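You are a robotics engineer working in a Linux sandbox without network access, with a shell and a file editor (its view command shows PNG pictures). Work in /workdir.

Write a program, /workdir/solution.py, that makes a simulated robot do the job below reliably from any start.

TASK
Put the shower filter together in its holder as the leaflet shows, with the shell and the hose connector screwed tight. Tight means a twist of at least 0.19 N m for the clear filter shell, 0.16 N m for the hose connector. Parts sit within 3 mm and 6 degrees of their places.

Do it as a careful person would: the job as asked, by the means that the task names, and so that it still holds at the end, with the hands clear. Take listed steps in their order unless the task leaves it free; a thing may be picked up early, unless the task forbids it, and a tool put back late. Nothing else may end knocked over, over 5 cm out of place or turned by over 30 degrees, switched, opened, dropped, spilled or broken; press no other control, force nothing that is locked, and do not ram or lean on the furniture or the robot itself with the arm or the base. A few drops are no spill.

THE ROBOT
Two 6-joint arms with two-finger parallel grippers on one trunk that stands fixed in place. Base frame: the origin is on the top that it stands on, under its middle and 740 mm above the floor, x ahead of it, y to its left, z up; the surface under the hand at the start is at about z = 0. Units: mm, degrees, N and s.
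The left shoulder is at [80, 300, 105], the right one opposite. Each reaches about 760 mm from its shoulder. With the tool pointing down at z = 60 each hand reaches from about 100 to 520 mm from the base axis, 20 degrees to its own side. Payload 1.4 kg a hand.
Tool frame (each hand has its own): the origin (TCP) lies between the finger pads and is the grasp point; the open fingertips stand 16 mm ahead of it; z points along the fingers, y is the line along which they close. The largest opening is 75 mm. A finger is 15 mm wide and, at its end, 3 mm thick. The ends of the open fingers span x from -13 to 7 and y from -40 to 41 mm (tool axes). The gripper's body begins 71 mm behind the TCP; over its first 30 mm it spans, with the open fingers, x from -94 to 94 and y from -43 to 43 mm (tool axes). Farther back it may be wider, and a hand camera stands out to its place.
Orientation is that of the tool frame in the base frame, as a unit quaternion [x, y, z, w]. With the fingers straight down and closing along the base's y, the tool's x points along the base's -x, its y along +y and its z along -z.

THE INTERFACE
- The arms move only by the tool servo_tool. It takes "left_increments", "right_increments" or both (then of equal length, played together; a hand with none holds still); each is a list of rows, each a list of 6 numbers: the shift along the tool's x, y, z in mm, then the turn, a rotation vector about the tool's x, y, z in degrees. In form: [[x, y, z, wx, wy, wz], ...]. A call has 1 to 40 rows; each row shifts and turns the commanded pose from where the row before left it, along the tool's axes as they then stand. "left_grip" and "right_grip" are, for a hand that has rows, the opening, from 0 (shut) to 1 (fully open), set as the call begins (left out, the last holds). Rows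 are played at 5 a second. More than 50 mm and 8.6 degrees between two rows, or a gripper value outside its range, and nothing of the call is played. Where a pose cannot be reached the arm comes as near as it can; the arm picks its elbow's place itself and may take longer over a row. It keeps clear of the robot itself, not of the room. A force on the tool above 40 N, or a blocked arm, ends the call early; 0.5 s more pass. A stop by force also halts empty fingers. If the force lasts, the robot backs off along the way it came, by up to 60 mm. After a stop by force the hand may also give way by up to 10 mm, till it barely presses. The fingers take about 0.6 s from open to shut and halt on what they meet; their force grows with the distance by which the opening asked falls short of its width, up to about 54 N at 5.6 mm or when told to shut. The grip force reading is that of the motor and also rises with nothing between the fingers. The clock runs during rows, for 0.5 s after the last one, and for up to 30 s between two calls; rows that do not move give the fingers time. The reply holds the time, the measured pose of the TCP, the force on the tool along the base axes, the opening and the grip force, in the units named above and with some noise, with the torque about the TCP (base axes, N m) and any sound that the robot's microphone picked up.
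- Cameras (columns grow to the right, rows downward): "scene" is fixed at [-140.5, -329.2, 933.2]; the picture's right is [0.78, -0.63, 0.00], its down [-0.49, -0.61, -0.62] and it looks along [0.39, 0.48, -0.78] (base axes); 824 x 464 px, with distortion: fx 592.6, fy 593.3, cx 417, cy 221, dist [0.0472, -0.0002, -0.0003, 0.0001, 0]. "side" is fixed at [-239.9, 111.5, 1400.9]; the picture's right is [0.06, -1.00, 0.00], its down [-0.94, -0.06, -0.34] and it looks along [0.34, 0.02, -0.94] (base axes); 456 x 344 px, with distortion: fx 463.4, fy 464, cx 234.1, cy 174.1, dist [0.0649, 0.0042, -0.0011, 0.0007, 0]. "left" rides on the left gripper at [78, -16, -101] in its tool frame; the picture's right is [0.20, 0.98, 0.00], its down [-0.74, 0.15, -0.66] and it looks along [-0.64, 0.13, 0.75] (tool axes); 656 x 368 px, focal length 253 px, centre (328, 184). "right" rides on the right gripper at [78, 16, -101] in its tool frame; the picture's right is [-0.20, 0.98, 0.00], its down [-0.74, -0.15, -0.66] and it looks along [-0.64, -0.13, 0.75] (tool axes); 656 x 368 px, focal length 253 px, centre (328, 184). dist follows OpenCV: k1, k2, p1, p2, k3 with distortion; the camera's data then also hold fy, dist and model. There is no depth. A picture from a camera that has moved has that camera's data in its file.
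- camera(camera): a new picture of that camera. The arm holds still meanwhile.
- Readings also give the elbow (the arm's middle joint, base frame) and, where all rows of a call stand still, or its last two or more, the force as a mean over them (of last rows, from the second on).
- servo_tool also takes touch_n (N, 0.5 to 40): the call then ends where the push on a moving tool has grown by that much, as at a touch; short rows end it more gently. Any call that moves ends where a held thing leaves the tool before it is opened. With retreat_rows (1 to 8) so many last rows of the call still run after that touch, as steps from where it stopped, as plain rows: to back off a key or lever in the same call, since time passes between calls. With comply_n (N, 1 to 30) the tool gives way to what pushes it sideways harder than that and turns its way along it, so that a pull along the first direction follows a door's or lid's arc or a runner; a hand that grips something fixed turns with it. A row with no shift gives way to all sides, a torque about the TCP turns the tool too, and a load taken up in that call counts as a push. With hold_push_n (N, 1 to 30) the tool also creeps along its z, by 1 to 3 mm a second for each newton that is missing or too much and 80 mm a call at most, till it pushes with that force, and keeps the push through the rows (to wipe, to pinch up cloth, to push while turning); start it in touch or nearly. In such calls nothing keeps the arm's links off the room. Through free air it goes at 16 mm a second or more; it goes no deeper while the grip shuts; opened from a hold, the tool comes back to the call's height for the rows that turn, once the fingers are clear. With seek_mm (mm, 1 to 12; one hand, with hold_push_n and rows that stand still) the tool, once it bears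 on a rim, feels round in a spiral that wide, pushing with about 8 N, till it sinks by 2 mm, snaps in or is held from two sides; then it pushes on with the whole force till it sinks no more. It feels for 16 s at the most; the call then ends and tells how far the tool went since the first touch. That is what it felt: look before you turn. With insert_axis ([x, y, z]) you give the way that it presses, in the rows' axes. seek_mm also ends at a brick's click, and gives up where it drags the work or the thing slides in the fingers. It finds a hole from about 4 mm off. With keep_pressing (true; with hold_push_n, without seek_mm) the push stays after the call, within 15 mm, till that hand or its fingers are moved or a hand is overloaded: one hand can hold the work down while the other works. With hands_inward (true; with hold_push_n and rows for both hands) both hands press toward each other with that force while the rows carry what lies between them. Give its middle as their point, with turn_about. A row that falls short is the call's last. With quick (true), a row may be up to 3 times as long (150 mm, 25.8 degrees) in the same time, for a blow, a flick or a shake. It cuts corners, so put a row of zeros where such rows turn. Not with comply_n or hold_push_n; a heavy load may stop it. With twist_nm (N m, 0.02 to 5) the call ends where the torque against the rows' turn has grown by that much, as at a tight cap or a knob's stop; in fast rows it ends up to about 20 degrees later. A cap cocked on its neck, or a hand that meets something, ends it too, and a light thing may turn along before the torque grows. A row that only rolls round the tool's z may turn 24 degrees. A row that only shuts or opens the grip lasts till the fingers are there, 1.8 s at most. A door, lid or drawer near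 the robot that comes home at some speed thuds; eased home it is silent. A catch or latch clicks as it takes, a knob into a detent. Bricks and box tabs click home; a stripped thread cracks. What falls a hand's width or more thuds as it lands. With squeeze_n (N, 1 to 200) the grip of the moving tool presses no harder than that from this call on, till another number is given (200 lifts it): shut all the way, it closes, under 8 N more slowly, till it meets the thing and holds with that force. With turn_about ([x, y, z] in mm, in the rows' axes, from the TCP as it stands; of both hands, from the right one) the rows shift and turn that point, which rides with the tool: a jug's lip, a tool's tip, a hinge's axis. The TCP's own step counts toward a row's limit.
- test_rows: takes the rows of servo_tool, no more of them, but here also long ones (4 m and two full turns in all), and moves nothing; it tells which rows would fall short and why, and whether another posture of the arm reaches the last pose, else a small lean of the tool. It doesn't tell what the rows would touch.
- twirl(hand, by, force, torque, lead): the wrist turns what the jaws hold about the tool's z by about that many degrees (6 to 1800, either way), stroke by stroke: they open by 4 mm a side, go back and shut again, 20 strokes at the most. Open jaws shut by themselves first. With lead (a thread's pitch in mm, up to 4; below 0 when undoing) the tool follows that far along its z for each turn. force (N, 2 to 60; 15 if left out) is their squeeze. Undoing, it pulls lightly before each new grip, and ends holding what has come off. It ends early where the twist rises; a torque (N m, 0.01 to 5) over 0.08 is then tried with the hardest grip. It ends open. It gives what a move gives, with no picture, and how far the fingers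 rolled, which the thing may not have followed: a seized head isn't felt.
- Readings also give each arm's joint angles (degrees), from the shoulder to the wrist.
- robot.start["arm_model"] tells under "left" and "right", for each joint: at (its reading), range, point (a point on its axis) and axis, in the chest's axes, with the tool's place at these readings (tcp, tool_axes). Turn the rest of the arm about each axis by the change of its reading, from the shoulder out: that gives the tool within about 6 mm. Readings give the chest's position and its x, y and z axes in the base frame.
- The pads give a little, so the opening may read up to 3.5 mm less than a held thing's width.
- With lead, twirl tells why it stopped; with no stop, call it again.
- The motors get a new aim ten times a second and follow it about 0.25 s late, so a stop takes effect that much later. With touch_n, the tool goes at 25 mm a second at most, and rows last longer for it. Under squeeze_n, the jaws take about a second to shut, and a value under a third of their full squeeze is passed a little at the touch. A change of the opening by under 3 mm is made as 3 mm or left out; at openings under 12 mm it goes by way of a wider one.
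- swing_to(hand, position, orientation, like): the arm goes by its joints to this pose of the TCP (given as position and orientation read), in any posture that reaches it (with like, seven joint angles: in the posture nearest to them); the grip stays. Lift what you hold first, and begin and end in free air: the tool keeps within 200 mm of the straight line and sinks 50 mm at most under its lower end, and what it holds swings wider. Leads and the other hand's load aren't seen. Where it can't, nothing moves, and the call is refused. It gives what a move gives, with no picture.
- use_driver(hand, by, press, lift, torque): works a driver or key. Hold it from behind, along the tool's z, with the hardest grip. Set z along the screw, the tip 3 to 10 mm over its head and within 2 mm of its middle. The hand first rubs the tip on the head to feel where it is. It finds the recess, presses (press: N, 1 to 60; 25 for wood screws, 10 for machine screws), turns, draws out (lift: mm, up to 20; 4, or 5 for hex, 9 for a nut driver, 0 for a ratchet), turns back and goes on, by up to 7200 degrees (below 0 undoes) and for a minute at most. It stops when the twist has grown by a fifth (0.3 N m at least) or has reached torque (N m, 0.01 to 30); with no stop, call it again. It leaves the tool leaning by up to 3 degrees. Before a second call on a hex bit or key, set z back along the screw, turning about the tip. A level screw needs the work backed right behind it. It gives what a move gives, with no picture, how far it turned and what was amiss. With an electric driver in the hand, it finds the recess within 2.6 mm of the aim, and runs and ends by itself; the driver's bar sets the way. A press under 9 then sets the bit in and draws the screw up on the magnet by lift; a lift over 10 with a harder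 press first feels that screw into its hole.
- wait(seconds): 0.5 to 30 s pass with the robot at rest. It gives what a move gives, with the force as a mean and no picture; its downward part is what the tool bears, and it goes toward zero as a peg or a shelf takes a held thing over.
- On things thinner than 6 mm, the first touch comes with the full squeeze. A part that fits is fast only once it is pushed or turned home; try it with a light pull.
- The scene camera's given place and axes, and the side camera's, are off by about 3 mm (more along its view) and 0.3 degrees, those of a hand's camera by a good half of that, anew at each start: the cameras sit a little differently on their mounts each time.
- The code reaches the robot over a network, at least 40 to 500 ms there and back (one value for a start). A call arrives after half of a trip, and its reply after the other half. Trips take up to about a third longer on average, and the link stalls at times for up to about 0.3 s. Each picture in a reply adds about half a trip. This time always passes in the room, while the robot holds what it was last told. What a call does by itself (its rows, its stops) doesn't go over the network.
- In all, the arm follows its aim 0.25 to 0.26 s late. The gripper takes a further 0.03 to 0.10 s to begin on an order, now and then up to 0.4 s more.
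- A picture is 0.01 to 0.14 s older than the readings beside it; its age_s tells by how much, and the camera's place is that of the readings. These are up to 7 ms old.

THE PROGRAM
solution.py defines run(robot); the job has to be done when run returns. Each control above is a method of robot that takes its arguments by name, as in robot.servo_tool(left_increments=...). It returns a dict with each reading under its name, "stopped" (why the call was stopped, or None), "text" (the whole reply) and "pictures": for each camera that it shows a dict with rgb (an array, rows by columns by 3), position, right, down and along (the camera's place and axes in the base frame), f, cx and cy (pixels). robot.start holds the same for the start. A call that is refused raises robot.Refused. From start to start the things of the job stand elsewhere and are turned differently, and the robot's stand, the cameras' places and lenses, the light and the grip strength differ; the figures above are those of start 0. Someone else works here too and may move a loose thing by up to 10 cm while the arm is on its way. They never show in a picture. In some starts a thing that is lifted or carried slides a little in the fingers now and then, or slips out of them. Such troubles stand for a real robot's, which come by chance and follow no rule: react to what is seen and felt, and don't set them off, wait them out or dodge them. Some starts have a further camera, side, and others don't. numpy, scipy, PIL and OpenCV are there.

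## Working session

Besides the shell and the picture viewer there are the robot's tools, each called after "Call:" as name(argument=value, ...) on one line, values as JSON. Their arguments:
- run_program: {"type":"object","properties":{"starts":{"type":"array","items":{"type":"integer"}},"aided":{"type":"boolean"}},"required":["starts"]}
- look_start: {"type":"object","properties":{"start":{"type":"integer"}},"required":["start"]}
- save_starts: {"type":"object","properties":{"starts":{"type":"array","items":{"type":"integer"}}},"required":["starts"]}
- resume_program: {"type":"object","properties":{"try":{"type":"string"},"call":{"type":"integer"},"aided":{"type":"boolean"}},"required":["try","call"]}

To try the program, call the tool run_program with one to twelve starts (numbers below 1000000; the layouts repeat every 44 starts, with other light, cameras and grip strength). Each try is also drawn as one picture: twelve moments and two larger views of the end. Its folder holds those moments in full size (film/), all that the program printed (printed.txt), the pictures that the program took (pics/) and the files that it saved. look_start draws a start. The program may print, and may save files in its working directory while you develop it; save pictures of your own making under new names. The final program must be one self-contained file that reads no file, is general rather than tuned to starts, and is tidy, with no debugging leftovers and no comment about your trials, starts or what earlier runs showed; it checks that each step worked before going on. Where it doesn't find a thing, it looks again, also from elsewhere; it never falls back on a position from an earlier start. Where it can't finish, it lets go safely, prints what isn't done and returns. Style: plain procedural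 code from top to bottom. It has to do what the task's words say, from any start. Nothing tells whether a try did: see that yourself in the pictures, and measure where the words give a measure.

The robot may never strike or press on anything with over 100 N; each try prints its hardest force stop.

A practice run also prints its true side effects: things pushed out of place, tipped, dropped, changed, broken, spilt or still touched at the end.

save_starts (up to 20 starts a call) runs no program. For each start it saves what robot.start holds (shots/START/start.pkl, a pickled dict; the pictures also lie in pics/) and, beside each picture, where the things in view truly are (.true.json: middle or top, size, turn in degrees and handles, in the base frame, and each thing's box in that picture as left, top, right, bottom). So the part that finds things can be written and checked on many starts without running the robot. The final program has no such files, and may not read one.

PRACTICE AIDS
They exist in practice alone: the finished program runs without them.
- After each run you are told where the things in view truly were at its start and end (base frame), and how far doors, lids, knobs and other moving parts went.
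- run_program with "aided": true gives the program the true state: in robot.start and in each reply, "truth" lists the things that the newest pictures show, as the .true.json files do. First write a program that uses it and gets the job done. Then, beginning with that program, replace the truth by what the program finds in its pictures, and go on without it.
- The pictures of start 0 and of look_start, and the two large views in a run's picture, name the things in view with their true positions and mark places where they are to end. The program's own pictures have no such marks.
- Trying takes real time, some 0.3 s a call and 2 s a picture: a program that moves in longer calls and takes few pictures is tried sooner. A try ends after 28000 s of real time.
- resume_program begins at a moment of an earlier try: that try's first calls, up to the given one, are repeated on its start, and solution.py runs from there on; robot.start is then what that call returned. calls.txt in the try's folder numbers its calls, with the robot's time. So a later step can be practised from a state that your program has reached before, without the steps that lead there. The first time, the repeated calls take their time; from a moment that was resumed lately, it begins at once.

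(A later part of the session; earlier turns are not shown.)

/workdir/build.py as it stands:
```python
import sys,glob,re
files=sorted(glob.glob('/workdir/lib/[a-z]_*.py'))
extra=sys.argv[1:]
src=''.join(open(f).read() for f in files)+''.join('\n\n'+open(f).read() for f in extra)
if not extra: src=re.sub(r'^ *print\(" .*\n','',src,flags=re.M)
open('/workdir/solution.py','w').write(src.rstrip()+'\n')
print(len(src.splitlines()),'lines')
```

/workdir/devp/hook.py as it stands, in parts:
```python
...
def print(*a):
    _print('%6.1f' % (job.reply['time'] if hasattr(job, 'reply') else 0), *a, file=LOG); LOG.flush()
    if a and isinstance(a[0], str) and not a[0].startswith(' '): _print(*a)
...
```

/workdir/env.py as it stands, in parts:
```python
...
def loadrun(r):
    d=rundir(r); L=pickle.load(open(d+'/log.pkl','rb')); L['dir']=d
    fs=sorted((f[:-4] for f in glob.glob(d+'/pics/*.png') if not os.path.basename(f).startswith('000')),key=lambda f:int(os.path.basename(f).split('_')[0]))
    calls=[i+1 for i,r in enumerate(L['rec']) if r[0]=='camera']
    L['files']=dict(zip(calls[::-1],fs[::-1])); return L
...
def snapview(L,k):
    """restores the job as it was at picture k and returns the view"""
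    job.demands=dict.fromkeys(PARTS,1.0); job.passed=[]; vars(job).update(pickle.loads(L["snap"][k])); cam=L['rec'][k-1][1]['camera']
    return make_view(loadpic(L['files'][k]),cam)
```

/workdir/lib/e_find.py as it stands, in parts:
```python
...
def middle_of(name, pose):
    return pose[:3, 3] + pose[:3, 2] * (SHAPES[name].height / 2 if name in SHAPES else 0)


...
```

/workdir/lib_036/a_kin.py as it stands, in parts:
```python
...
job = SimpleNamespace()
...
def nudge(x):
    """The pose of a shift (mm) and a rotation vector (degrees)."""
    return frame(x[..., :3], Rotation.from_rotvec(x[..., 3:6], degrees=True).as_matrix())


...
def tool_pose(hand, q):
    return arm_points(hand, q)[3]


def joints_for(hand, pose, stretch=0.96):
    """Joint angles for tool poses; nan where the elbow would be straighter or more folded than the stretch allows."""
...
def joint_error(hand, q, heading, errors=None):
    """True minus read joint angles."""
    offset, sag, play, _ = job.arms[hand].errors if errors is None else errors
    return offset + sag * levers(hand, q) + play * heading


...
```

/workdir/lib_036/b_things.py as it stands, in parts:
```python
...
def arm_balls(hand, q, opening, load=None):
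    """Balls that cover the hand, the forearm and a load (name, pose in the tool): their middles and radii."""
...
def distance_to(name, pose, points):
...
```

View /workdir/v/a.png

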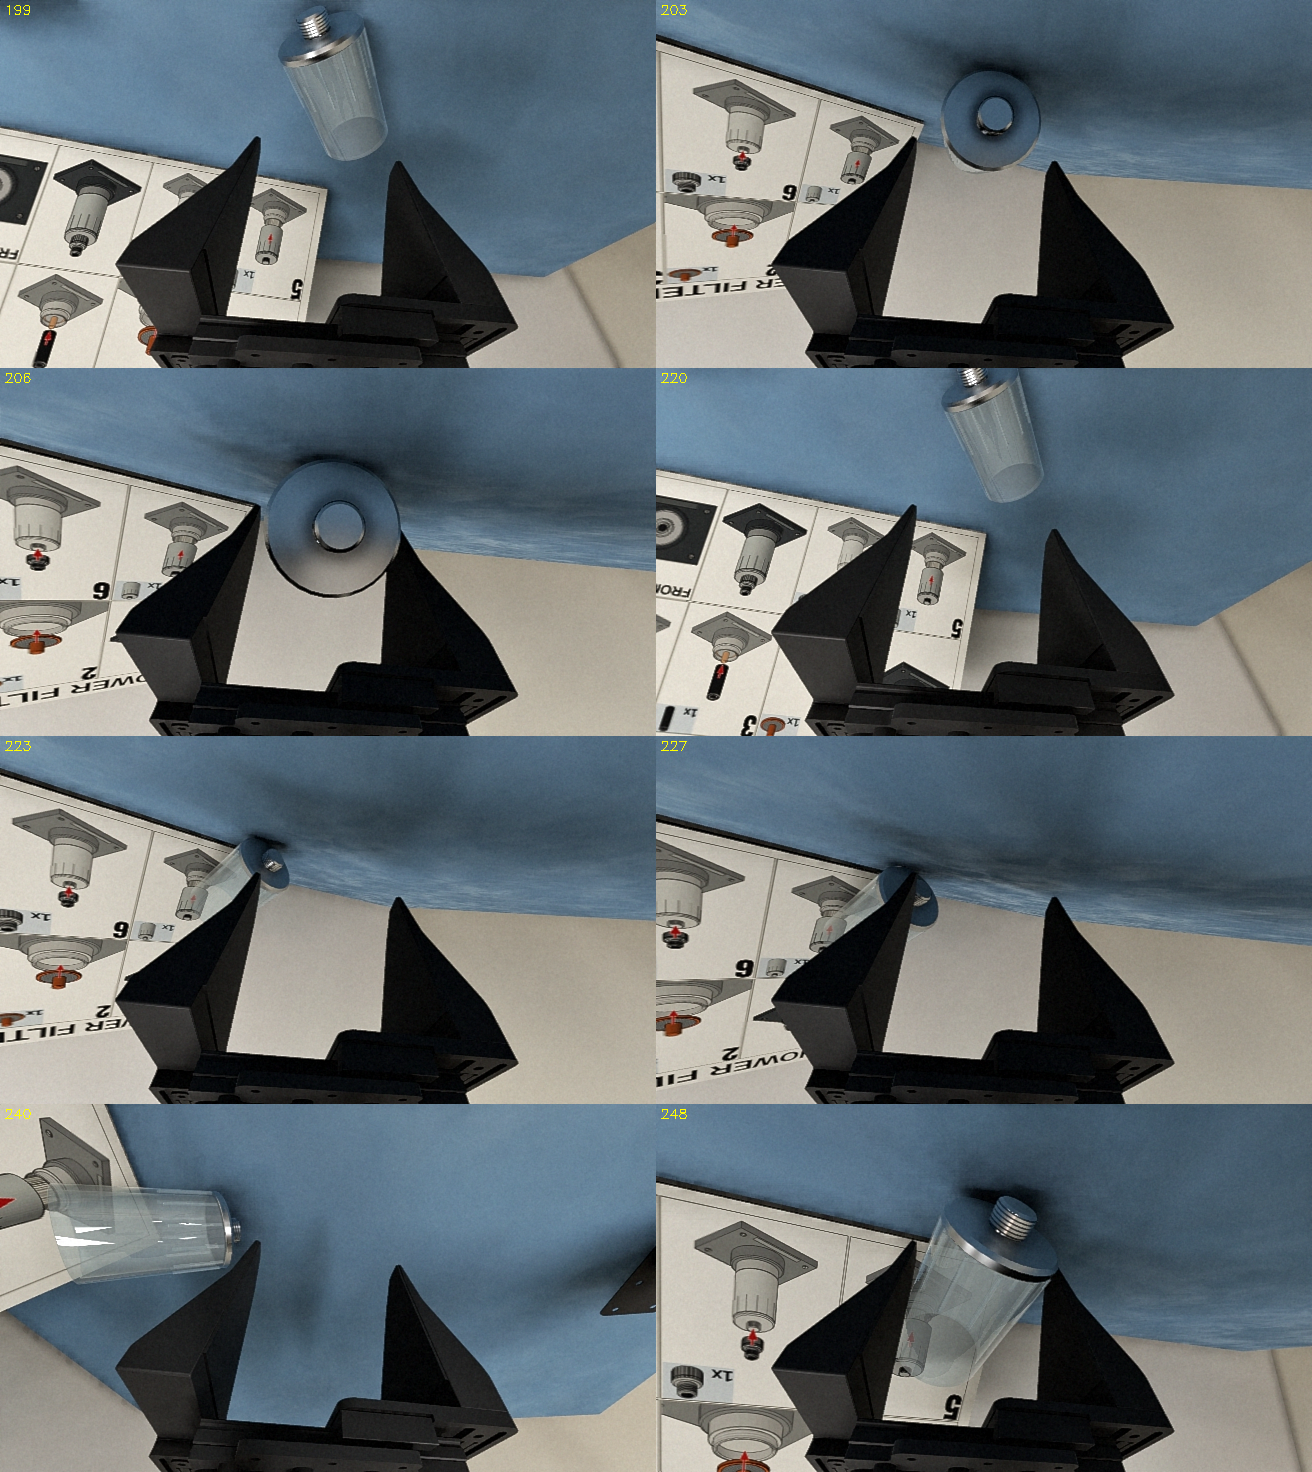

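```bash
cd /workdir && cat lib/c_motion.py; cat env.py | head -60
```

```text
# ---------------------------------------------------------------- moving

# How far the command has to lead each joint against its friction, rising and falling.
USUAL_DRAG = np.array([[0.42, 0.9, 0.75, 0.95, 0.8, 0.8], [-0.42, -0.9, -1.25, -0.95, -0.8, -0.8]])
PAD_MIDDLE = np.array([-3.0, 0.0, 8.0])
LIFTED = np.array([0.0, 5.0, -10.0, -15.0, 0.0, 0.0])
RAISED = np.array([0.0, -22.0, -8.0, -12.0, 0.0, 0.0])


def take_readings(reply):
    job.reply = reply
    for hand, arm in job.arms.items():
        q = read_joints(reply, hand)
        arm.heading = np.where(np.abs(q - arm.q) > 0.06, np.sign(q - arm.q), arm.heading)
        arm.q, arm.opening = q, reply[hand + "_grip_width"]


def lose_aims():
    """A stop of either arm leaves the commanded poses of both unknown."""
    for arm in job.arms.values():
        arm.aim, arm.astray = arm.q, True


def stay(hand):
    """Makes the arm's present pose the commanded one."""
    arm, q = job.arms[hand], job.arms[hand].q
    try:
        take_readings(job.robot.swing_to(hand=hand, position=job.reply[hand + "_position"],
                                         like=job.reply[hand + "_joint angles"],
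                                         orientation=job.reply[hand + "_orientation"]))
        lose_aims()
        arm.aim, arm.astray = q, False
    except job.robot.Refused:
        pass


def command(hand, aims, opening=None, **options):
    """Plays commanded joint angles, a row each. Returns why the robot stopped early, or None."""
    arm = job.arms[hand]
    rows = []
    for a, b in zip([arm.aim, *aims], aims):
        for count in range(2, 200):
            poses = tool_pose(hand, np.linspace(a, b, count))
            steps = nudge_of(inv(poses[:-1]) @ poses[1:])
            if norm(steps[:, :3], axis=1).max() < 48 and norm(steps[:, 3:], axis=1).max() < 8.3:
                break
        rows += steps.tolist()
    if opening is not None:
        options[hand + "_grip"] = float(np.clip(opening / FULL_OPENING, 0, 1))
    for first in range(0, len(rows), 40):
        take_readings(job.robot.servo_tool(**{hand + "_increments": rows[first:first + 40]}, **options))
        stopped = job.reply["stopped"]
        if stopped:
            lose_aims()
            if "force on the tool" in stopped or "blocked" in stopped:
                arm.barred.append(true_joints(hand))
            if arm.load or "left the tool" not in stopped:
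                return stopped
            return command(hand, aims[norm(aims - arm.q, axis=1).argmin():], None, **options)
        if "out of reach" in job.reply["text"]:
            arm.barred.append(true_joints(hand))
            arm.aim, arm.astray = arm.q + np.where(arm.heading > 0, *USUAL_DRAG), True
            return "the %s arm does not get any farther" % hand
    arm.aim = aims[-1]
    return None


def follow(hand, path, free=True, rest=3, **options):
    """Leads the arm through true joint angles. In free air it also learns the joints' friction."""
    arm = job.arms[hand]
    if free and arm.astray:
        stay(hand)
    at, heading, aims = arm.q, arm.heading, []
    for q in path:
        step = q - at - joint_error(hand, q, heading)
        if aims and np.abs(step).max() < 0.04:
            aims.append(aims[-1])
            continue
        moving = np.abs(step) > 0.04
        heading = np.where(moving, np.sign(step), heading)
        at = np.where(moving, q - joint_error(hand, q, heading), at)
        aims.append(at + np.where(moving, np.where(heading > 0, *arm.drag), arm.drag.mean(0)))
    aims = np.clip(aims + aims[-1:] * rest, LOW + 0.8, HIGH - 0.8)
    stopped = command(hand, aims, **options)
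    if free and not stopped:
        for way, sign in enumerate((1, -1)):
            lead = np.clip(arm.aim - arm.q, USUAL_DRAG[way] - 1.5, USUAL_DRAG[way] + 1.5)
            arm.drag[way] += 0.6 * (moving & (heading == sign)) * (lead - arm.drag[way])
    return stopped


def go(hand, path, **options):
    """Follows a path that has to be free."""
    stopped = follow(hand, path, **options)
    if stopped:
        raise Trouble(stopped)


def slopes_at(hand, point):
    """How a point that rides with the tool moves for each degree of each joint."""
    q = true_joints(hand)
    places = apply(tool_pose(hand, q + 0.01 * np.eye(7, 6)), point[None])[:, 0]
    return (places[:6] - places[6]).T / 0.01


def aside(hand, point, place):
    """The way from a point that rides with the tool to a place, and its slopes: z counts along the shoulder's sweep."""
    slopes, shear = slopes_at(hand, point), np.eye(3)
    shear[:2, 2] = -slopes[:2, 1] / slopes[2, 1]
    return shear @ (place - apply(true_tool(hand), point[None])[0]), shear @ slopes


def trim(hand, point, place, within, deep=1.5):
    """Brings a point that rides with the tool to a place: sideways by the wrist, up and down by the shoulder.

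    A joint that is to move only a little takes a run-up, for from rest it would stick or jump.
    """
    limit = norm(aside(hand, point, place)[0][:2]) + 5
    for _ in range(8):
        error, slopes = aside(hand, point, place)
        if norm(error[:2]) < within and abs(error[2]) < deep or norm(error[:2]) > limit:
            break
        step = np.zeros(6)
        step[3:5] = np.linalg.lstsq(np.vstack([slopes[:2, 3:5], 0.2 * np.eye(2)]), np.r_[error[:2], 0, 0],
                                    rcond=None)[0]
        step = np.where(np.abs(step) * norm(slopes[:2], axis=0) < 0.5 * within, 0, step.clip(-2.5, 2.5))
        left = error[2] - slopes[2] @ step
        step[1] = np.clip(left / slopes[2, 1], -2.5, 2.5) if abs(left) > 0.9 * deep else 0
        run_up = np.where(np.abs(step) < 0.6, -0.7 * np.sign(step), 0)
        run_up[1] = min(step[1], 0) - 0.6 if step[1] and step[1] < 0.6 else 0
        go(hand, true_joints(hand) + ([run_up] * 3 + [step] if run_up.any() else [step]))


def lifted(hand, q, height):
    """The posture from which the shoulder alone lowers the tool by that height."""
    return q - np.eye(6)[1] * np.degrees(height / norm(tool_pose(hand, q)[:2, 3] - foot(hand)[:2]))


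def back_off(hand):
    """Lifts a hand off whatever holds it up, and keeps later plans away from there."""
    job.arms[hand].barred.append(true_joints(hand))
    go(hand, [lifted(hand, true_joints(hand), 25.0)], free=False)
    raise Trouble("something holds the %s hand up" % hand)


def settle(hand, goal, within):
    """Corrects the arm till its pads are that many mm from where the goal puts them."""
    if np.abs(goal - true_joints(hand)).max() > 0.5:
        go(hand, [goal])
    place = apply(tool_pose(hand, goal), PAD_MIDDLE[None])[0]
    print("   settle", round(norm(place - apply(true_tool(hand), PAD_MIDDLE[None])[0]), 1))
    if norm(place - apply(true_tool(hand), PAD_MIDDLE[None])[0]) > 15:
        back_off(hand)
    trim(hand, PAD_MIDDLE, place, within)


def joint_line(hand, corners, pace=1.0):
    """Joint angles in short steps from the first corner through the others."""
    path = []
    for a, b in zip(corners[:-1], corners[1:]):
        places = tool_pose(hand, np.linspace(a, b, 9))[:, :3, 3]
        steps = max(norm(np.diff(places, axis=0), axis=1).max() * 8 / 28, np.abs(b - a).max() / 7,
                    (abs(b[0] - a[0]) + abs((b - a)[1:4].sum()) + np.abs(b - a)[4:].sum()) / 7.5) / pace
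        path.extend(np.linspace(a, b, int(steps) + 2)[1:])


def straight_line(hand, pose, step):
    start = true_tool(hand)
    change = nudge_of(inv(start) @ pose)
    steps = int(max(norm(change[:3]) / step, norm(change[3:]) / 5)) + 1
    path = joints_for(hand, start @ nudge(np.outer(np.arange(1, steps + 1) / steps, change)))
    if joint_room(hand, path).min() < -1:
        raise Trouble("the arm does not reach along its way")
    return path


def glide(hand, pose, step=10.0, within=None, **options):
    """Moves the tool in a straight line."""
    path = straight_line(hand, pose, step)
    go(hand, path, **options)
    if within:
        settle(hand, path[-1], within)


def detours(hand, q):
    """Postures over the given one by which the arm can leave it or come to it."""
    raised = RAISED + [q[0], 0, 0, 0, 0.5 * q[4], q[5]]
    above = joints_for(hand, rise(45.0) @ tool_pose(hand, q))
    lift = [above] if joint_room(hand, above) > 2 else []
    return [[], lift, [q + 0.3 * (raised - q)], lift + [q + 0.6 * (raised - q)], lift + [raised],
            lift + [raised, RAISED + [q[0], 0, 0, 0, 0, 0]]]


def travel(hand, goal, opening=None, within=None):
    """Moves the arm to true joint angles by the shortest way that keeps clear of everything."""
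    arm, start = job.arms[hand], true_joints(hand)
    paths = [joint_line(hand, [start, *leave, *come[::-1], goal], 0.6 if arm.load else 1.0)
             for leave in detours(hand, start) for come in detours(hand, goal)]
    best, least = None, np.inf
    for path in sorted(paths, key=len):
        fine = np.vstack([np.linspace(a, b, 2, endpoint=False) for a, b in zip([start, *path], path)] + [goal])
        gaps = clearance(hand, fine, max(arm.opening, opening or 0), arm.load)
        places = tool_pose(hand, fine)[:, :3, 3]
        gone = np.r_[0, norm(np.diff(places, axis=0), axis=1).cumsum()]
        wanted = np.minimum(25.0, np.minimum(gaps[0] + 0.15 * gone, gaps[-1] + 0.15 * (gone[-1] - gone)) - 3)
        lack = max((wanted - gaps).max(), 0) + 10 * max(min(gaps[0], gaps[-1], 5) - gaps.min() - 3, 0)
        away = [norm(places[:, :2] - places[end, :2], axis=1) + places[end, 2] - 12 for end in (0, -1)]
        lack += 0.1 * max((np.minimum(np.minimum(*away), 160 if arm.load else 130) - places[:, 2]).max(), 0)
        if lack < least:
            best, least = path, lack
        if lack == 0:
            break
    if least > 45:
        raise Trouble("no free way for the %s arm" % hand)
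    go(hand, best, opening=opening)
    if norm(job.reply[hand + "_contact_force"]) > 18:
        back_off(hand)
    if within:
        settle(hand, goal, within)


def parked(hand):
    return RAISED + [45 * SIDE[hand], 0, 0, 0, 0, 0]


def park(hand):
    if np.abs(true_joints(hand) - parked(hand)).max() > 8:
        travel(hand, parked(hand))


def set_grip(hand, opening, squeeze=200, rows=4):
    """Works the fingers while the arm rests."""
    arm = job.arms[hand]
    command(hand, np.tile(arm.q + arm.drag.mean(0), (rows, 1)), opening, squeeze_n=squeeze)
    return arm.opening


from dev import *
import glob,sys,os
for f in sorted(glob.glob('/workdir/'+os.environ.get('LIB','lib')+'/[a-z]_*.py')): exec(compile(open(f).read(),f,'exec'))
_h=open('/workdir/devp/hook.py').read()
exec(_h[_h.index('def overlay'):_h.index('_locate = locate')]); exec(_h[_h.index('NAMES = '):])
def rundir(r): return glob.glob(f'/workdir/runs/{r}*')[0] if not os.path.isdir(str(r)) else r
def loadrun(r):
    d=rundir(r); L=pickle.load(open(d+'/log.pkl','rb')); L['dir']=d
    fs=sorted((f[:-4] for f in glob.glob(d+'/pics/*.png') if not os.path.basename(f).startswith('000')),key=lambda f:int(os.path.basename(f).split('_')[0]))
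    calls=[i+1 for i,r in enumerate(L['rec']) if r[0]=='camera']
    L['files']=dict(zip(calls[::-1],fs[::-1])); return L
def fitview(L,F):
    p=loadpic(L['files'][F['pic']])
    v=make_view(p,'x'); v.camera=F['camera']; v.pose=F['vpose']; v.free=np.unpackbits(F['free'])[:v.free.size].reshape(v.free.shape)
    return v
job.shift=np.eye(4)
def snapview(L,k):
    """restores the job as it was at picture k and returns the view"""
    job.demands=dict.fromkeys(PARTS,1.0); job.passed=[]; vars(job).update(pickle.loads(L["snap"][k])); cam=L['rec'][k-1][1]['camera']
    return make_view(loadpic(L['files'][k]),cam)
```

```bash
cd /workdir && cat lib/a_kin.py lib/b_things.py
```

```text
"""Puts the shower filter together in its holder and screws the shell and the hose connector tight."""
from itertools import accumulate, chain, islice
from types import SimpleNamespace

import cv2
import numpy as np
from numpy.linalg import inv, norm
from scipy.optimize import least_squares
from scipy.spatial.transform import Rotation

job = SimpleNamespace()


class Trouble(Exception):
    """A step did not work."""


# ---------------------------------------------------------------- geometry of the arms

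SIDE = {"left": 1.0, "right": -1.0}
UP = np.array([0.0, 0.0, 1.0])
DOWNWARD = np.diag([-1.0, 1.0, -1.0])
UPPER_ARM, FOREARM, WRIST_DROP = 264.0, np.array([245.0, 0.0, 60.0]), 74.0
WRIST_TO_TCP = np.array([44.0, 0.0, 166.3])
LOW = np.array([-148.0, -88.0, -88.0, -178.0, -88.0, -118.0])
HIGH = np.array([148.0, 118.0, 85.0, -2.0, 88.0, 118.0])
FULL_OPENING = 75.0


def turn(axis, degrees):
    """Rotation matrices about the axis 0, 1 or 2."""
    angle = np.radians(np.asarray(degrees, float))
    i, j = (axis + 1) % 3, (axis + 2) % 3
    m = np.zeros(angle.shape + (3, 3))
    m[..., axis, axis] = 1.0
    m[..., i, i] = m[..., j, j] = np.cos(angle)
    m[..., j, i] = np.sin(angle)
    m[..., i, j] = -np.sin(angle)
    return m


def frame(place=(0, 0, 0), axes=np.eye(3)):
    place, axes = np.asarray(place, float), np.asarray(axes, float)
    m = np.zeros(np.broadcast_shapes(place.shape[:-1], axes.shape[:-2]) + (4, 4))
    m[..., :3, :3], m[..., :3, 3], m[..., 3, 3] = axes, place, 1.0
    return m


def spin(degrees):
    return frame(axes=turn(2, degrees))


def rise(height):
    return frame(np.multiply.outer(height, UP))


def nudge(x):
    """The pose of a shift (mm) and a rotation vector (degrees)."""
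    return frame(x[..., :3], Rotation.from_rotvec(x[..., 3:6], degrees=True).as_matrix())


def nudge_of(pose):
    return np.concatenate([pose[..., :3, 3], Rotation.from_matrix(pose[..., :3, :3]).as_rotvec(degrees=True)], -1)


def heading_of(pose):
    return np.degrees(np.arctan2(-pose[0, 1], pose[1, 1]))


def apply(pose, points):
    return points @ np.swapaxes(pose[..., :3, :3], -1, -2) + pose[..., None, :3, 3]


def foot(hand):
    return np.array([60.0, 300.0 * SIDE[hand], 105.0])


def arm_points(hand, q):
    """Shoulder, elbow, the wrist's pose and the tool's pose for one or many sets of joint angles."""
    q = np.asarray(q, float)
    swing = turn(2, q[..., 0])
    shoulder = foot(hand) + 20.0 * swing[..., 0]
    elbow = shoulder + UPPER_ARM * (swing @ turn(1, q[..., 1]))[..., 2]
    wrist = elbow + swing @ turn(1, q[..., 1] + q[..., 2]) @ FOREARM
    pitch = swing @ turn(1, q[..., 1] + q[..., 2] + q[..., 3])
    axes = pitch @ turn(0, q[..., 4]) @ turn(2, q[..., 5]) @ DOWNWARD
    return shoulder, elbow, frame(wrist, pitch), frame(wrist - WRIST_DROP * pitch[..., 2] + axes @ WRIST_TO_TCP, axes)


def tool_pose(hand, q):
    return arm_points(hand, q)[3]


def joints_for(hand, pose, stretch=0.96):
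    """Joint angles for tool poses; nan where the elbow would be straighter or more folded than the stretch allows."""
    axes = pose[..., :3, :3]
    centre = pose[..., :3, 3] - axes @ WRIST_TO_TCP - foot(hand)
    swing = np.degrees(np.arctan2(centre[..., 1], centre[..., 0]))
    m = turn(2, -swing) @ axes @ DOWNWARD
    pitch = np.arctan2(m[..., 0, 2], m[..., 2, 2])
    lean = np.degrees(np.arcsin(np.clip(-m[..., 1, 2], -1, 1)))
    roll = np.degrees(np.arctan2(m[..., 1, 0], m[..., 1, 1]))
    out = np.hypot(centre[..., 0], centre[..., 1]) - 20.0 + WRIST_DROP * np.sin(pitch)
    up = centre[..., 2] + WRIST_DROP * np.cos(pitch)
    fore = norm(FOREARM)
    cosine = np.clip((out ** 2 + up ** 2 - UPPER_ARM ** 2 - fore ** 2) / (2 * UPPER_ARM * fore), -1, 1)
    bend = np.arccos(np.where(np.abs(cosine) <= stretch, cosine, np.nan))
    shoulder = np.degrees(np.arctan2(out, up) - np.arctan2(fore * np.sin(bend), UPPER_ARM + fore * np.cos(bend)))
    elbow = np.degrees(bend - np.arctan2(FOREARM[0], FOREARM[2]))
    return np.stack([swing, shoulder, elbow, np.degrees(pitch) - shoulder - elbow, lean, roll], -1)


def levers(hand, q):
    """How strongly the arm's weight bears on each joint."""
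    shoulder, elbow, wrist, tool = arm_points(hand, q)
    swing, joint = turn(2, q[..., 0]), wrist[..., :3, 3]
    weight = tool[..., :3, 3] + tool[..., :3, :3] @ [-35.0, 0.0, -100.0]
    out, across = swing[..., 0], swing[..., 1]
    return np.stack([0 * q[..., 0], ((joint - shoulder) * out).sum(-1) / 300, ((joint - elbow) * out).sum(-1) / 300,
                     ((weight - joint) * out).sum(-1) / 100, ((weight - joint) * across).sum(-1) / 100,
                     tool[..., 2, 1]], -1)


# What an arm's readings get wrong: joint offsets, sag, play and the camera's seat, with their likely spread.
USUAL_ERRORS = np.array([[0, 0, 0, 0, 0, 0], [0, 0.2, -0.2, 0.7, -0.1, 0],
                         [-0.15, -0.1, -0.04, -0.04, -0.03, -0.1], [0, 0, 0, 0, 0, 0]])
ERROR_SPREAD = np.array([[1.0, 1.0, 1.2, 2.5, 2.5, 3.0], [0.01, 0.4, 0.4, 0.3, 0.4, 0.3],
                         [0.05, 0.1, 0.05, 0.05, 0.04, 0.08], [1.5, 1.5, 2.5, 0.2, 0.2, 0.2]])


def joint_error(hand, q, heading, errors=None):
    """True minus read joint angles."""
    offset, sag, play, _ = job.arms[hand].errors if errors is None else errors
    return offset + sag * levers(hand, q) + play * heading


def true_joints(hand):
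    arm = job.arms[hand]
    return arm.q + joint_error(hand, arm.q, arm.heading)


def true_tool(hand):
    return tool_pose(hand, true_joints(hand))


def joint_room(hand, q):
    """Degrees left to the nearest joint stop; negative beyond it."""
    read = q - job.arms[hand].errors[0]
    return np.nan_to_num(np.minimum(read - LOW, HIGH - read).min(-1), nan=-99.0)


def read_pose(reply, hand):
    return frame(reply[hand + "_position"], Rotation.from_quat(reply[hand + "_orientation"]).as_matrix())


def read_joints(reply, hand):
    """The joint angles that agree best with the rounded joint and pose readings."""
    a, side = reply[hand + "_joint angles"], SIDE[hand]
    q = np.array([-side * a[0], a[1], a[3] - 90, a[4] - 90, side * (a[5] - 90), side * a[6]])
    here, scale = inv(tool_pose(hand, q)), np.array([0.1, 0.1, 0.1, 0.05, 0.05, 0.05])
    slopes = nudge_of(here @ tool_pose(hand, q + 0.03 * np.eye(6))) / scale
    return q + 0.03 * np.linalg.solve(slopes @ slopes.T + np.eye(6),
                                      slopes @ (nudge_of(here @ read_pose(reply, hand)) / scale))


# ---------------------------------------------------------------- the things of the job

def shape(solids, rings, walls, leans=(), rests=(0, 90), **more):
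    """A turned thing along its z: solids (r, z0, z1), rings (z, r, points, tone) and walls (r, z0, z1, points, tone).

    The tone is 1 where the inner side of an edge is the brighter one, -1 where it is the darker one, else 0.
    Leans are tilts from which it rights itself, rests those at which it can stay on the table.
    """
    return SimpleNamespace(solids=solids, rings=rings, walls=walls, leans=leans, rests=rests,
                           radius=max(s[0] for s in solids), height=max(s[2] for s in solids), **more)


BENCH = np.array([[-370.0, -700.0], [480.0, 700.0]])  # From the holder, which is screwed to it; walls stand beyond it.
PLATE = np.array([49.8, 64.75, 10.0])
LEAFLET = np.array([96.5, 210.0, 265.0])
SHAPES = {
    "holder": shape([(35.5, 10, 28), (29.2, 28, 47.7), (25.3, 47.7, 60)],
                    [(10, 35.5, 24, -1), (28, 35.5, 32, 1), (47.7, 29.2, 32, 1), (60, 25.3, 48, 1), (60, 22.1, 48, -1)],
                    [(35.5, 10, 28, 3, -1), (29.2, 28, 47.7, 4, 0), (25.3, 47.7, 60, 3, 0)]),
    "strainer": shape([(21, 0, 5), (6.2, 5, 28)],
                      [(0, 21, 32, 0), (5, 21, 40, 0), (5, 17.8, 32, 0), (28, 5.8, 20, 1)], [(6.1, 5, 28, 8, 0)],
                      hold=19.0, width=12.5, seat=50.0, gates=[(60.0, "holder", 0.6)], squeeze=25,
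                      leans=(25, 50), rests=(0, 123)),
    "core": shape([(12.8, 0, 75)], [(0.2, 12.7, 32, -1), (74.8, 12.7, 32, 0), (75, 7, 20, -1)], [(12.7, 0, 75, 20, -1)],
                  hold=50.0, width=26.0, seat=55.0, gates=[(78.0, "strainer", 0.6)], squeeze=25),
    "sleeve": shape([(20.5, 0, 75)], [(0, 20.5, 40, 0), (75, 20.5, 40, 1), (75, 14.2, 28, -1)], [(20.5, 0, 75, 20, 0)],
                    hold=48.0, width=41.0, seat=55.0, gates=[(130.0, "core", 0.9), (60.0, "holder", 1.3)], squeeze=20),
    "shell": shape([(29.1, 0, 83.5), (29, 83.5, 87), (27, 87, 89), (9.2, 89, 100), (8, 100, 101)],
                   [(0, 29.2, 56, 0), (83.5, 29, 48, 0), (87, 29.1, 48, 0), (89, 27.1, 48, 0),
                    (99.9, 9.5, 20, 0), (101, 8.1, 20, 0)],
                   [(29.15, 0, 48, 14, 1), (29.35, 52, 83, 10, 1), (9.3, 90, 100, 4, 0)],
                   hold=58.0, width=59.0, seat=50.0, gates=[(130.0, "sleeve", 1.5), (60.0, "holder", 0.7)], squeeze=35,
                   pitch=3.0, thread=9.0, running=25, tight=0.5),
    "connector": shape([(14.7, 0, 17.1), (12.45, 17.1, 19.3), (9.45, 19.3, 33.9), (8.2, 33.9, 35.2)],
                       [(0, 14.6, 32, 0), (0, 9.6, 28, 0), (17.1, 14.75, 36, 1), (19.3, 12.5, 28, -1),
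                        (33.9, 9.5, 28, 1), (35.2, 6, 40, -1)],
                       [(14.8, 0, 15.7, 5, 0), (9.5, 21.5, 33.3, 5, 0)],
                       hold=14.5, width=30.0, seat=139.0, gates=[(151.0, "shell", 0.6)], squeeze=30,
                       leans=(20, 32), rests=(0, 108, 90, 180), pitch=1.8, thread=10.0, running=35, tight=0.42),
}
PARTS = ["strainer", "core", "sleeve", "shell", "connector"]
SCREWED = PARTS[3:]


# ---------------------------------------------------------------- keeping clear

FINGER_BALLS = np.array([(-11, 1.5, 14, 2), (5, 1.5, 14, 2), (-23, 3, 0, 4), (6, 2.5, 0, 3), (-41, 6, -20, 7),
                         (-18, 5, -20, 6), (5, 4, -20, 5), (-58, 8, -40, 10), (-30, 9, -40, 10), (2, 8, -40, 9),
                         (-76, 11, -62, 14), (-52, 12, -61, 14), (-27, 12, -60, 14), (-2, 13, -60, 14)], float)
PALM_BALLS = np.array([(x, y, -83, 14) for x in (-80, -55, -30, -5) for y in (-38, -13, 13, 38)]
                      + [(-44, 0, -118, 33), (-44, 0, -160, 35), (15, 0, -122, 9), (45, 0, -112, 12)], float)
WRIST_BALLS = np.array([(58, 0, -74, 41), (52, 0, -20, 40), (0, 0, 0, 44)], float)
FOREARM_BALLS = np.array([(10, 0, 5, 52), (20, 0, 55, 48), (80, 0, 58, 40), (135, 0, 60, 38), (190, 0, 60, 40)], float)
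MAST_BALLS = np.array([(0, 0, 10, 52), (0, 0, 60, 40)] + [(-0.3 * z, 0, 60 + z, 27) for z in range(30, 580, 30)]
                      + [(-120, 0, 670, 60), (-130, 0, 770, 58)], float)


def arm_balls(hand, q, opening, load=None):
    """Balls that cover the hand, the forearm and a load (name, pose in the tool): their middles and radii."""
    _, elbow, wrist, tool = arm_points(hand, q)
    finger = FINGER_BALLS + [0, opening / 2, 0, 0]
    balls = [finger, finger * [1, -1, 1, 1], PALM_BALLS, [(79, -16 * SIDE[hand], -101, 18)]]
    if load:
        for r, z0, z1 in SHAPES[load[0]].solids:
            rim = apply(load[1] @ spin(np.arange(0, 360, 45)), np.outer(np.linspace(z0, z1, 3), UP) + [r - 1, 0, 0])
            balls.append(np.c_[rim.reshape(-1, 3), np.ones(24)])
    balls = np.vstack(balls)
    forearm = apply(frame(elbow, turn(2, q[..., 0]) @ turn(1, q[..., 1] + q[..., 2])), FOREARM_BALLS[:, :3])
    return (np.concatenate([apply(tool, balls[:, :3]), apply(wrist, WRIST_BALLS[:, :3]), forearm], -2),
            np.r_[balls[:, 3], WRIST_BALLS[:, 3], FOREARM_BALLS[:, 3]])


def stand_balls(hand, q):
    """Balls that cover an arm's foot and upper arm."""
    shoulder, elbow, _, _ = arm_points(hand, q)
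    balls = [(*foot(hand)[:2], z, 48) for z in (30, 70)]
    return np.array(balls + [(*p, 44) for p in np.linspace(shoulder, elbow, 7)])


def distance_to(name, pose, points):
    p = (points - pose[:3, 3]) @ pose[:3, :3]
    out, z = np.hypot(p[..., 0], p[..., 1]), p[..., 2]
    if name == "leaflet":
        face = (-p[..., 0] - LEAFLET[0] + 0.506 * z) / np.hypot(1, 0.506)
        sides = [(face, p[..., 0] - LEAFLET[0], np.abs(p[..., 1]) - LEAFLET[1], z - LEAFLET[2])]
    else:
        sides = [(out - r, z0 - z, z - z1) for r, z0, z1 in SHAPES[name].solids]
    if name == "holder":
        sides.append((np.abs(p[..., 0]) - PLATE[0], np.abs(p[..., 1]) - PLATE[1], z - PLATE[2] - 2))
    return np.min([norm(np.maximum(s, 0), axis=0) + np.minimum(np.max(s, 0), 0) for s in sides], 0)


def berth(name):
    """The extra room that a thing gets: the leaflet and the open stack in the holder topple easily."""
    return 12.0 if name == "leaflet" or name in job.seated[1:] and "shell" not in job.seated else 0.0


def bench():
    """The corners of the bench's top, as far as they are known."""
    return (BENCH + job.things["holder"][:2, 3] if "holder" in job.things
            else np.array([[-200.0, -900.0], [800.0, 900.0]]))


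def clearance(hand, q, opening, load=None, close=(), planned=False):
    """The least distance of the arm from the table, the walls, the things and the rest of the robot.

    It may come close to what is named in close; with "fingertips" there, these may wedge in beside anything.
    For a move that is only planned, the other arm counts as parked.
    """
    middles, radii = arm_balls(hand, np.nan_to_num(q), opening, load)
    gaps = np.minimum(middles[..., 2] + (6.0 if "table" in close else 0.0),
                      (bench()[1] + 45 - middles[..., :2]).min(-1))
    wedge = np.zeros(len(radii))
    wedge[[*range(7), *range(len(FINGER_BALLS), len(FINGER_BALLS) + 7)]] = 22.0 * ("fingertips" in close)
    for name, pose in job.things.items():
        allowed = 8.0 if name in close else wedge * (name not in job.seated) - berth(name)
        gaps = np.minimum(gaps, distance_to(name, pose, middles) + allowed)
    other = other_hand(hand)
    posture = parked(other) if planned else true_joints(other)
    robot = np.vstack([MAST_BALLS[:14], stand_balls(other, posture), stand_balls(hand, posture)[:2] - [0, 0, 0, 8],
                       np.column_stack(arm_balls(other, posture, FULL_OPENING))[::-1][:25]])
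    squares = (middles ** 2).sum(-1)[..., None] + (robot[:, :3] ** 2).sum(1) - 2 * middles @ robot[:, :3].T
    gaps = np.minimum(gaps, (np.sqrt(np.abs(squares)) - robot[:, 3] - 5).min(-1))
    beside_feet = np.abs(np.abs(middles - [60, 0, 0]) - [0, 300, 0]) - [22, 98, 46]
    gaps = np.minimum(gaps, norm(np.maximum(beside_feet, 0), axis=-1) - 16)
    shoulder, elbow, _, _ = arm_points(hand, np.nan_to_num(q))
    for share in (0, 0.2, 0.4, 0.6):
        own = norm(middles[..., :-5, :] - (shoulder + share * (elbow - shoulder))[..., None, :], axis=-1) - 50
        gaps[..., :-5] = np.minimum(gaps[..., :-5], own)
    gaps = (gaps - radii).min(-1)
    for barred in job.arms[hand].barred:
        gaps = np.minimum(gaps, norm(np.nan_to_num(q - barred) * [1, 1, 1, 0.6, 0.6, 0.2], axis=-1) - 3)
    return gaps


def other_hand(hand):
    return "left" if hand == "right" else "right"
```

```bash
cd /workdir && cat > knock.py <<'E'
from env import *
L=loadrun('040_start500024')
for snapk,calls in ((3,[4]),(22,[23])):
    print('keys',[k for k in L['snap']][:30]) if snapk==3 else None
    v=snapview(L,snapk)
    arm=job.arms['left']
    print('things',{k:(p[:3,3].round(0).tolist(),p[:3,2].round(2).tolist()) for k,p in job.things.items() if k in('shell','leaflet')})
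    tr=[t for t in L['rec'][snapk-1][2]['truth'] if 'shell' in t['name']][0]; print(tr)
    if snapk+2 in L['snap']:
        pass
    pose=tool_pose('left',arm.aim)
    for c in calls:
        k,kw,out=L['rec'][c-1]; print(c,k,len(kw.get('left_increments',[])),[x for x in kw if 'incr' not in x], out['text'][:600])
        sh=pickle.loads(L['snap'][c+1])['things']['shell']; print('planned shell',sh[:3,3].round(0),sh[:3,2].round(2))
        for row in kw['left_increments']:
            pose=pose@nudge(np.array(row))
            q=joints_for('left',pose); qt=q+joint_error('left',q,np.zeros(6))
            m,r=arm_balls('left',qt,75.0)
            d=distance_to('shell',sh,m)-r
            print(pose[:3,3].round(0),q.round(0),'gap %.0f ball %d'%(d.min(),d.argmin()),'low %.0f'%(m[:,2]-r).min())
E
python3 knock.py
```

```text
keys [3, 6, 9, 19, 22, 24, 28, 35, 38, 40, 42, 44, 47, 53, 56]
things {'leaflet': ([623.0, 27.0, 0.0], [0.0, 0.0, 1.0]), 'shell': ([442.0, 277.0, 26.0], [-0.92, -0.4, 0.0])}
{'name': 'clear filter shell', 'centre': [389.0, 248.0, 29.0], 'size': [59.0, 59.0, 101.0], 'yaw': 23.0, 'tilt': 90, 'foot_top_z': [0.0, 59.0]}
4 servo_tool 20 ['left_grip'] time: 428.0
left_position: [342.3, 228.8, 61.2]
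left_orientation: [-0.174, 0.891, 0.081, 0.412]
left_contact_force: [1.4, -0.8, 1.0]
left_mean force: [1.39, -0.55, 0.59]
left_ft_torque: [0.02, 0.07, -0.08]
left_grip_width: 74.8
left_finger_force: 0.1
left_joint angles: [29.5, -17.1, 0.0, 143.1, 17.8, 126.7, 39.2]
left_elbow: [10.1, 327.9, 356.9]
right_position: [209.9, -455.3, 312.6]
right_orientation: [0.359, 0.869, -0.145, 0.309]
right_contact_force: [1.0, -0.2, 0.5]
right_mean force: [0.92, 0.21, 1.08]
right_ft_torque: [0.01, -0.06, -0.05]
right_grip_width: 74.6
right_finger_force: 0.0
righTraceback (most recent call last):
  File "/workdir/knock.py", line 14, in <module>
    sh=pickle.loads(L['snap'][c+1])['things']['shell']; print('planned shell',sh[:3,3].round(0),sh[:3,2].round(2))
                    ~~~~~~~~~^^^^^
KeyError: 5
```

```bash
cd /workdir && cat > knock.py <<'E'
from env import *
L=loadrun('040_start500024')
for snapk,calls,nxt in ((3,[4,5],6),(22,[23],24)):
    v=snapview(L,snapk)
    arm=job.arms['left']
    tr=[t for t in L['rec'][snapk-1][2]['truth'] if 'shell' in t['name']][0]; print(tr)
    pose=tool_pose('left',arm.aim)
    sh=pickle.loads(L['snap'][nxt])['things']['shell']; print('planned shell',sh[:3,3].round(0),sh[:3,2].round(2), 'mid',middle_of('shell',sh).round(0))
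    for c in calls:
        k,kw,out=L['rec'][c-1]; print(c,k,len(kw.get('left_increments',[])),[x for x in kw if 'incr' not in x], out['text'].split('right_position')[0][:200].replace('\n','; '), out['text'][-200:])
        for row in kw['left_increments']:
            pose=pose@nudge(np.array(row))
            q=joints_for('left',pose); qt=q+joint_error('left',q,np.zeros(6))
            m,r=arm_balls('left',qt,75.0)
            d=distance_to('shell',sh,m)-r
            print(pose[:3,3].round(0),q.round(0),'gap %.0f ball %d'%(d.min(),d.argmin()),'low %.0f'%(m[:,2]-r).min())
E
python3 knock.py
```

```text
{'name': 'clear filter shell', 'centre': [389.0, 248.0, 29.0], 'size': [59.0, 59.0, 101.0], 'yaw': 23.0, 'tilt': 90, 'foot_top_z': [0.0, 59.0]}
planned shell [444. 276.  27.] [-0.92 -0.4   0.  ] mid [398. 256.  27.]
4 servo_tool 20 ['left_grip'] time: 428.0; left_position: [342.3, 228.8, 61.2]; left_orientation: [-0.174, 0.891, 0.081, 0.412]; left_contact_force: [1.4, -0.8, 1.0]; left_mean force: [1.39, -0.55, 0.59]; left_ft_torque: [0.02, 0.07, - .3]
right_elbow: [0.9, -241.0, 347.9]
left joints allow a turn about the tool's z of: [170.0, -80.0]
chest position: [-0.0, -0.0, 104.9]
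chest axes: [[1.0, 0.0, 0.0], [0.0, 1.0, 0.0], [0.0, 0.0, 1.0]]
[385. 246. 117.] [-10.  11.   3. -27.   2.   2.] gap 51 ball 15 low 100
[383. 244. 113.] [-11.   9.   7. -29.   4.   5.] gap 48 ball 15 low 95
[381. 242. 109.] [-12.   7.  10. -32.   6.   7.] gap 44 ball 15 low 90
[379. 240. 106.] [-14.   5.  13. -35.   9.   9.] gap 41 ball 15 low 86
[377. 238. 102.] [-15.   4.  16. -38.  11.  12.] gap 38 ball 15 low 82
[375. 236.  98.] [-16.   2.  19. -41.  13.  14.] gap 36 ball 15 low 78
[373. 235.  94.] [-17.   0.  22. -44.  15.  16.] gap 33 ball 15 low 74
[370. 234.  91.] [-19.  -2.  25. -47.  18.  19.] gap 31 ball 15 low 70
[368. 232.  88.] [-20.  -4.  29. -50.  20.  21.] gap 30 ball 1 low 67
[365. 231.  84.] [-21.  -5.  32. -53.  22.  24.] gap 27 ball 1 low 64
[362. 230.  81.] [-22.  -7.  35. -56.  24.  26.] gap 24 ball 1 low 61
[359. 230.  78.] [-24.  -9.  38. -58.  27.  28.] gap 22 ball 1 low 59
[356. 229.  75.] [-25. -11.  41. -61.  29.  31.] gap 20 ball 1 low 57
[353. 229.  72.] [-26. -13.  44. -64.  31.  33.] gap 18 ball 1 low 55
[350. 229.  69.] [-27. -14.  47. -67.  33.  35.] gap 17 ball 1 low 54
[346. 229.  66.] [-29. -16.  51. -70.  36.  38.] gap 17 ball 1 low 52
[343. 229.  64.] [-30. -18.  54. -73.  38.  40.] gap 19 ball 1 low 50
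[343. 229.  64.] [-30. -18.  54. -73.  38.  40.] gap 19 ball 1 low 50
[343. 229.  64.] [-30. -18.  54. -73.  38.  40.] gap 19 ball 1 low 50
[343. 229.  64.] [-30. -18.  54. -73.  38.  40.] gap 19 ball 1 low 50
5 servo_tool 4 [] time: 429.6; left_position: [342.3, 228.6, 60.6]; left_orientation: [-0.176, 0.89, 0.082, 0.412]; left_contact_force: [-0.7, 1.6, 0.2]; left_mean force: [-0.73, 1.3, -0.54]; left_ft_torque: [-0.03, 0.03, - .3]
right_elbow: [0.9, -241.0, 347.9]
left joints allow a turn about the tool's z of: [170.0, -80.0]
chest position: [-0.0, -0.0, 104.9]
chest axes: [[1.0, 0.0, 0.0], [0.0, 1.0, 0.0], [0.0, 0.0, 1.0]]
[345. 229.  64.] [-30. -16.  52. -71.  38.  40.] gap 17 ball 1 low 51
[345. 229.  64.] [-30. -16.  52. -71.  38.  40.] gap 17 ball 1 low 51
[345. 229.  64.] [-30. -16.  52. -71.  38.  40.] gap 17 ball 1 low 51
[345. 229.  64.] [-30. -16.  52. -71.  38.  40.] gap 17 ball 1 low 51
{'name': 'clear filter shell', 'centre': [397.0, 248.0, 29.0], 'size': [59.0, 59.0, 101.0], 'yaw': -66.0, 'tilt': 90, 'foot_top_z': [-4.0, 62.0]}
planned shell [452. 279.  26.] [-0.9  -0.43  0.  ] mid [406. 257.  27.]
23 servo_tool 20 ['left_grip'] time: 481.1; left_position: [352.4, 229.1, 62.0]; left_orientation: [-0.189, 0.887, 0.094, 0.41]; left_contact_force: [2.2, 0.3, 0.2]; left_mean force: [1.45, -0.54, 0.35]; left_ft_torque: [-0.02, 0.06, -0 .0]
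right_elbow: [0.8, -241.9, 348.0]
left joints allow a turn about the tool's z of: [170.0, -70.0]
chest position: [-0.0, -0.0, 104.9]
chest axes: [[1.0, 0.0, 0.0], [0.0, 1.0, 0.0], [0.0, 0.0, 1.0]]
[397. 247. 144.] [-10.  14.  -6. -20.   3.   2.] gap 76 ball 15 low 126
[396. 245. 139.] [-11.  12.  -2. -23.   5.   4.] gap 70 ball 15 low 119
[395. 242. 133.] [-12.  10.   1. -27.   7.   7.] gap 65 ball 15 low 113
[393. 240. 127.] [-14.   8.   5. -30.  10.   9.] gap 60 ball 15 low 107
[391. 238. 122.] [-15.   7.   8. -33.  12.  12.] gap 56 ball 15 low 101
[389. 236. 116.] [-16.   5.  12. -37.  14.  14.] gap 51 ball 15 low 95
[387. 234. 111.] [-17.   3.  16. -40.  16.  17.] gap 47 ball 15 low 89
[385. 233. 106.] [-19.   1.  19. -43.  19.  19.] gap 44 ball 15 low 84
[382. 231. 100.] [-20.  -0.  23. -46.  21.  22.] gap 40 ball 15 low 79
[379. 230.  95.] [-21.  -2.  26. -50.  23.  24.] gap 36 ball 1 low 74
[376. 229.  90.] [-22.  -4.  30. -53.  26.  27.] gap 32 ball 1 low 70
[372. 229.  85.] [-24.  -6.  34. -56.  28.  29.] gap 28 ball 1 low 66
[369. 228.  81.] [-25.  -7.  37. -60.  30.  32.] gap 24 ball 1 low 62
[365. 228.  76.] [-26.  -9.  41. -63.  33.  34.] gap 21 ball 1 low 59
[361. 228.  72.] [-27. -11.  44. -66.  35.  37.] gap 19 ball 1 low 56
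[357. 229.  67.] [-28. -13.  48. -69.  37.  39.] gap 18 ball 1 low 53
[352. 230.  63.] [-30. -15.  51. -73.  40.  41.] gap 18 ball 15 low 49
[352. 230.  63.] [-30. -15.  51. -73.  40.  41.] gap 18 ball 15 low 49
[352. 230.  63.] [-30. -15.  51. -73.  40.  41.] gap 18 ball 15 low 49
[352. 230.  63.] [-30. -15.  51. -73.  40.  41.] gap 18 ball 15 low 49
```

```bash
cd /workdir && python3 build.py && python3 -m py_compile solution.py && grep -n "print(\|open(\|pickle\|truth\|import " solution.py; python3 -m pyflakes solution.py 2>&1 | head; awk 'length>120' solution.py | wc -l; grep -n "#" solution.py | grep -v -- "-----"; python3 - <<'E'
import ast,re
s=open('/workdir/solution.py').read(); t=ast.parse(s)
for n in t.body:
    names=[n.name] if isinstance(n,(ast.FunctionDef,ast.ClassDef)) else [x.id for tg in getattr(n,'targets',[]) for x in ast.walk(tg) if isinstance(x,ast.Name)]
    for nm in names:
        if len(re.findall(r'\b'+nm+r'\b',s))<2: print('unused',nm)
E
diff solution_036.py solution.py
```

```text
1938 lines
2:from itertools import accumulate, chain, islice
3:from types import SimpleNamespace
5:import cv2
6:import numpy as np
7:from numpy.linalg import inv, norm
8:from scipy.optimize import least_squares
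9:from scipy.spatial.transform import Rotation
1883:        print("Trouble:", trouble)
1938:    print("Not done: " + "; ".join(undone) if undone else "The filter is together and screwed tight.")
python3.13: No module named pyflakes
0
124:# What an arm's readings get wrong: joint offsets, sag, play and the camera's seat, with their likely spread.
178:BENCH = np.array([[-370.0, -700.0], [480.0, 700.0]])  # From the holder, which is screwed to it; walls stand beyond it.
307:# How far the command has to lead each joint against its friction, rising and falling.
982:    if name == "shell" and upright(pose):  # From above, its clear wall hardly shows: its cap has to tell.
905,906c905,907
<     """Which places lie on the bench and within reach, or so much farther."""
<     low, high = np.maximum(REACHABLE[0] - [0, more], bench()[0]), np.minimum(REACHABLE[1] + more, bench()[1])
---
>     """Which places lie on the bench and within reach, or so much farther. After a mishap its far sides count too."""
>     sides = more + (250 if job.troubles else 0)
>     low, high = np.maximum(REACHABLE[0] - [0, sides], bench()[0]), np.minimum(REACHABLE[1] + [more, sides], bench()[1])
1180c1181
<                 for swing, way in ((-75, 1), (-35, 1), (10, 1), (55, -1), (-100, -1), (-55, -1), (-10, -1))]
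---
>                 for way, swings in ((1, (-75, -35, 10, 55)), (-1, (55, 30, -100, -55, -10))) for swing in swings]
1411c1412
<     tool = view.pose @ inv(arm.mount @ nudge(arm.errors[3]))
---
>     tool = view.pose @ inv(arm.mount @ nudge(arm.errors[3])) @ frame(-arm.felt)
1467c1468
<     arm.load = name, held
---
>     arm.load, arm.felt = (name, held), np.zeros(3)
1468a1470,1473
>     if EMPTY < arm.opening < width - 5:
>         set_down(hand)
>         let_go(hand)
>         raise Trouble("the %s has slid to the fingertips" % name)
1491a1497,1504
> def set_down(hand):
>     """Lowers the load right where it is, till it rests on something."""
>     for _ in range(40):
>         height = load_pose(hand)[2, 3]
>         if dip(hand, height - 12) > height - 4:
>             break
> 
> 
1570a1584,1602
> def sink_below(hand, height):
>     """Dips the load on till its foot is below that height or sinks no more. Returns whether it got there."""
>     now, before = load_pose(hand)[2, 3], np.inf
>     while height <= now < before - 1.5:
>         now, before = dip(hand, height - 5), now
>     return now < height
> 
> 
> def feel_distance(hand, height):
>     """Corrects the load's distance from the camera, which pictures tell poorly, as its foot rests at a known height."""
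>     arm = job.arms[hand]
>     name, held = arm.load
>     ray = arm.mount[:3, 3] - held[:3, 3]
>     ray /= norm(ray)
>     steepness = true_tool(hand)[2, :3] @ ray
>     shift = ray * np.clip(height - 0.4 - load_pose(hand)[2, 3], -4, 6) * steepness / (steepness ** 2 + 0.03)
>     arm.load, arm.felt = (name, frame(shift) @ held), arm.felt + shift
> 
> 
1572c1604
<     """Sets the load into or over what stands at that height; where it catches, tries again a little to the side."""
---
>     """Sets the load into or over what stands at that height; where it catches, corrects its aim and tries again."""
1574c1606
<     for offset in ((0, 0), (-1, 0), (0, 0), (-1, 1.3), (-1, -1.3), (1.3, 0), (-2.5, 0)):
---
>     for offset in ((0, 0), (0, 0), (-1, 0), (1.3, 0), (-1, 1.3), (-1, -1.3), (0, 0), (-2.5, 0)):
1576c1608
<         reached = dip(hand, height - 8)
---
>         dip(hand, height - 8)
1580c1612
<         elif height - part.seat < 8 or reached < height - 4 or dip(hand, height - 12) < height - 4:
---
>         elif height - part.seat < 8 or sink_below(hand, height - min(7, 0.45 * (height - part.seat))):
1581a1614,1615
>         elif name in ("core", "sleeve"):
>             feel_distance(hand, height)
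1602a1637,1638
>         if load_pose(hand)[2, 3] > max(part.gates[0][0] - 11, part.seat + 7):
>             raise Trouble("the %s does not go down" % name)
1635c1671
<             if fit.support > 0.25 and fit.pose[2, 3] < SHAPES[name].seat + 3 and coloured(view, name, fit.pose) > 0.5:
---
>             if fit.support > 0.21 and fit.pose[2, 3] < SHAPES[name].seat + 3 and coloured(view, name, fit.pose) > 0.5:
1824,1831d1859
< def set_down(hand):
<     """Lowers the load right where it is, till it rests on something."""
<     for _ in range(40):
<         height = load_pose(hand)[2, 3]
<         if dip(hand, height - 12) > height - 4:
<             break
< 
< 
1896c1924
<                                          sightings=[], barred=[])
---
>                                          sightings=[], barred=[], felt=np.zeros(3))
```

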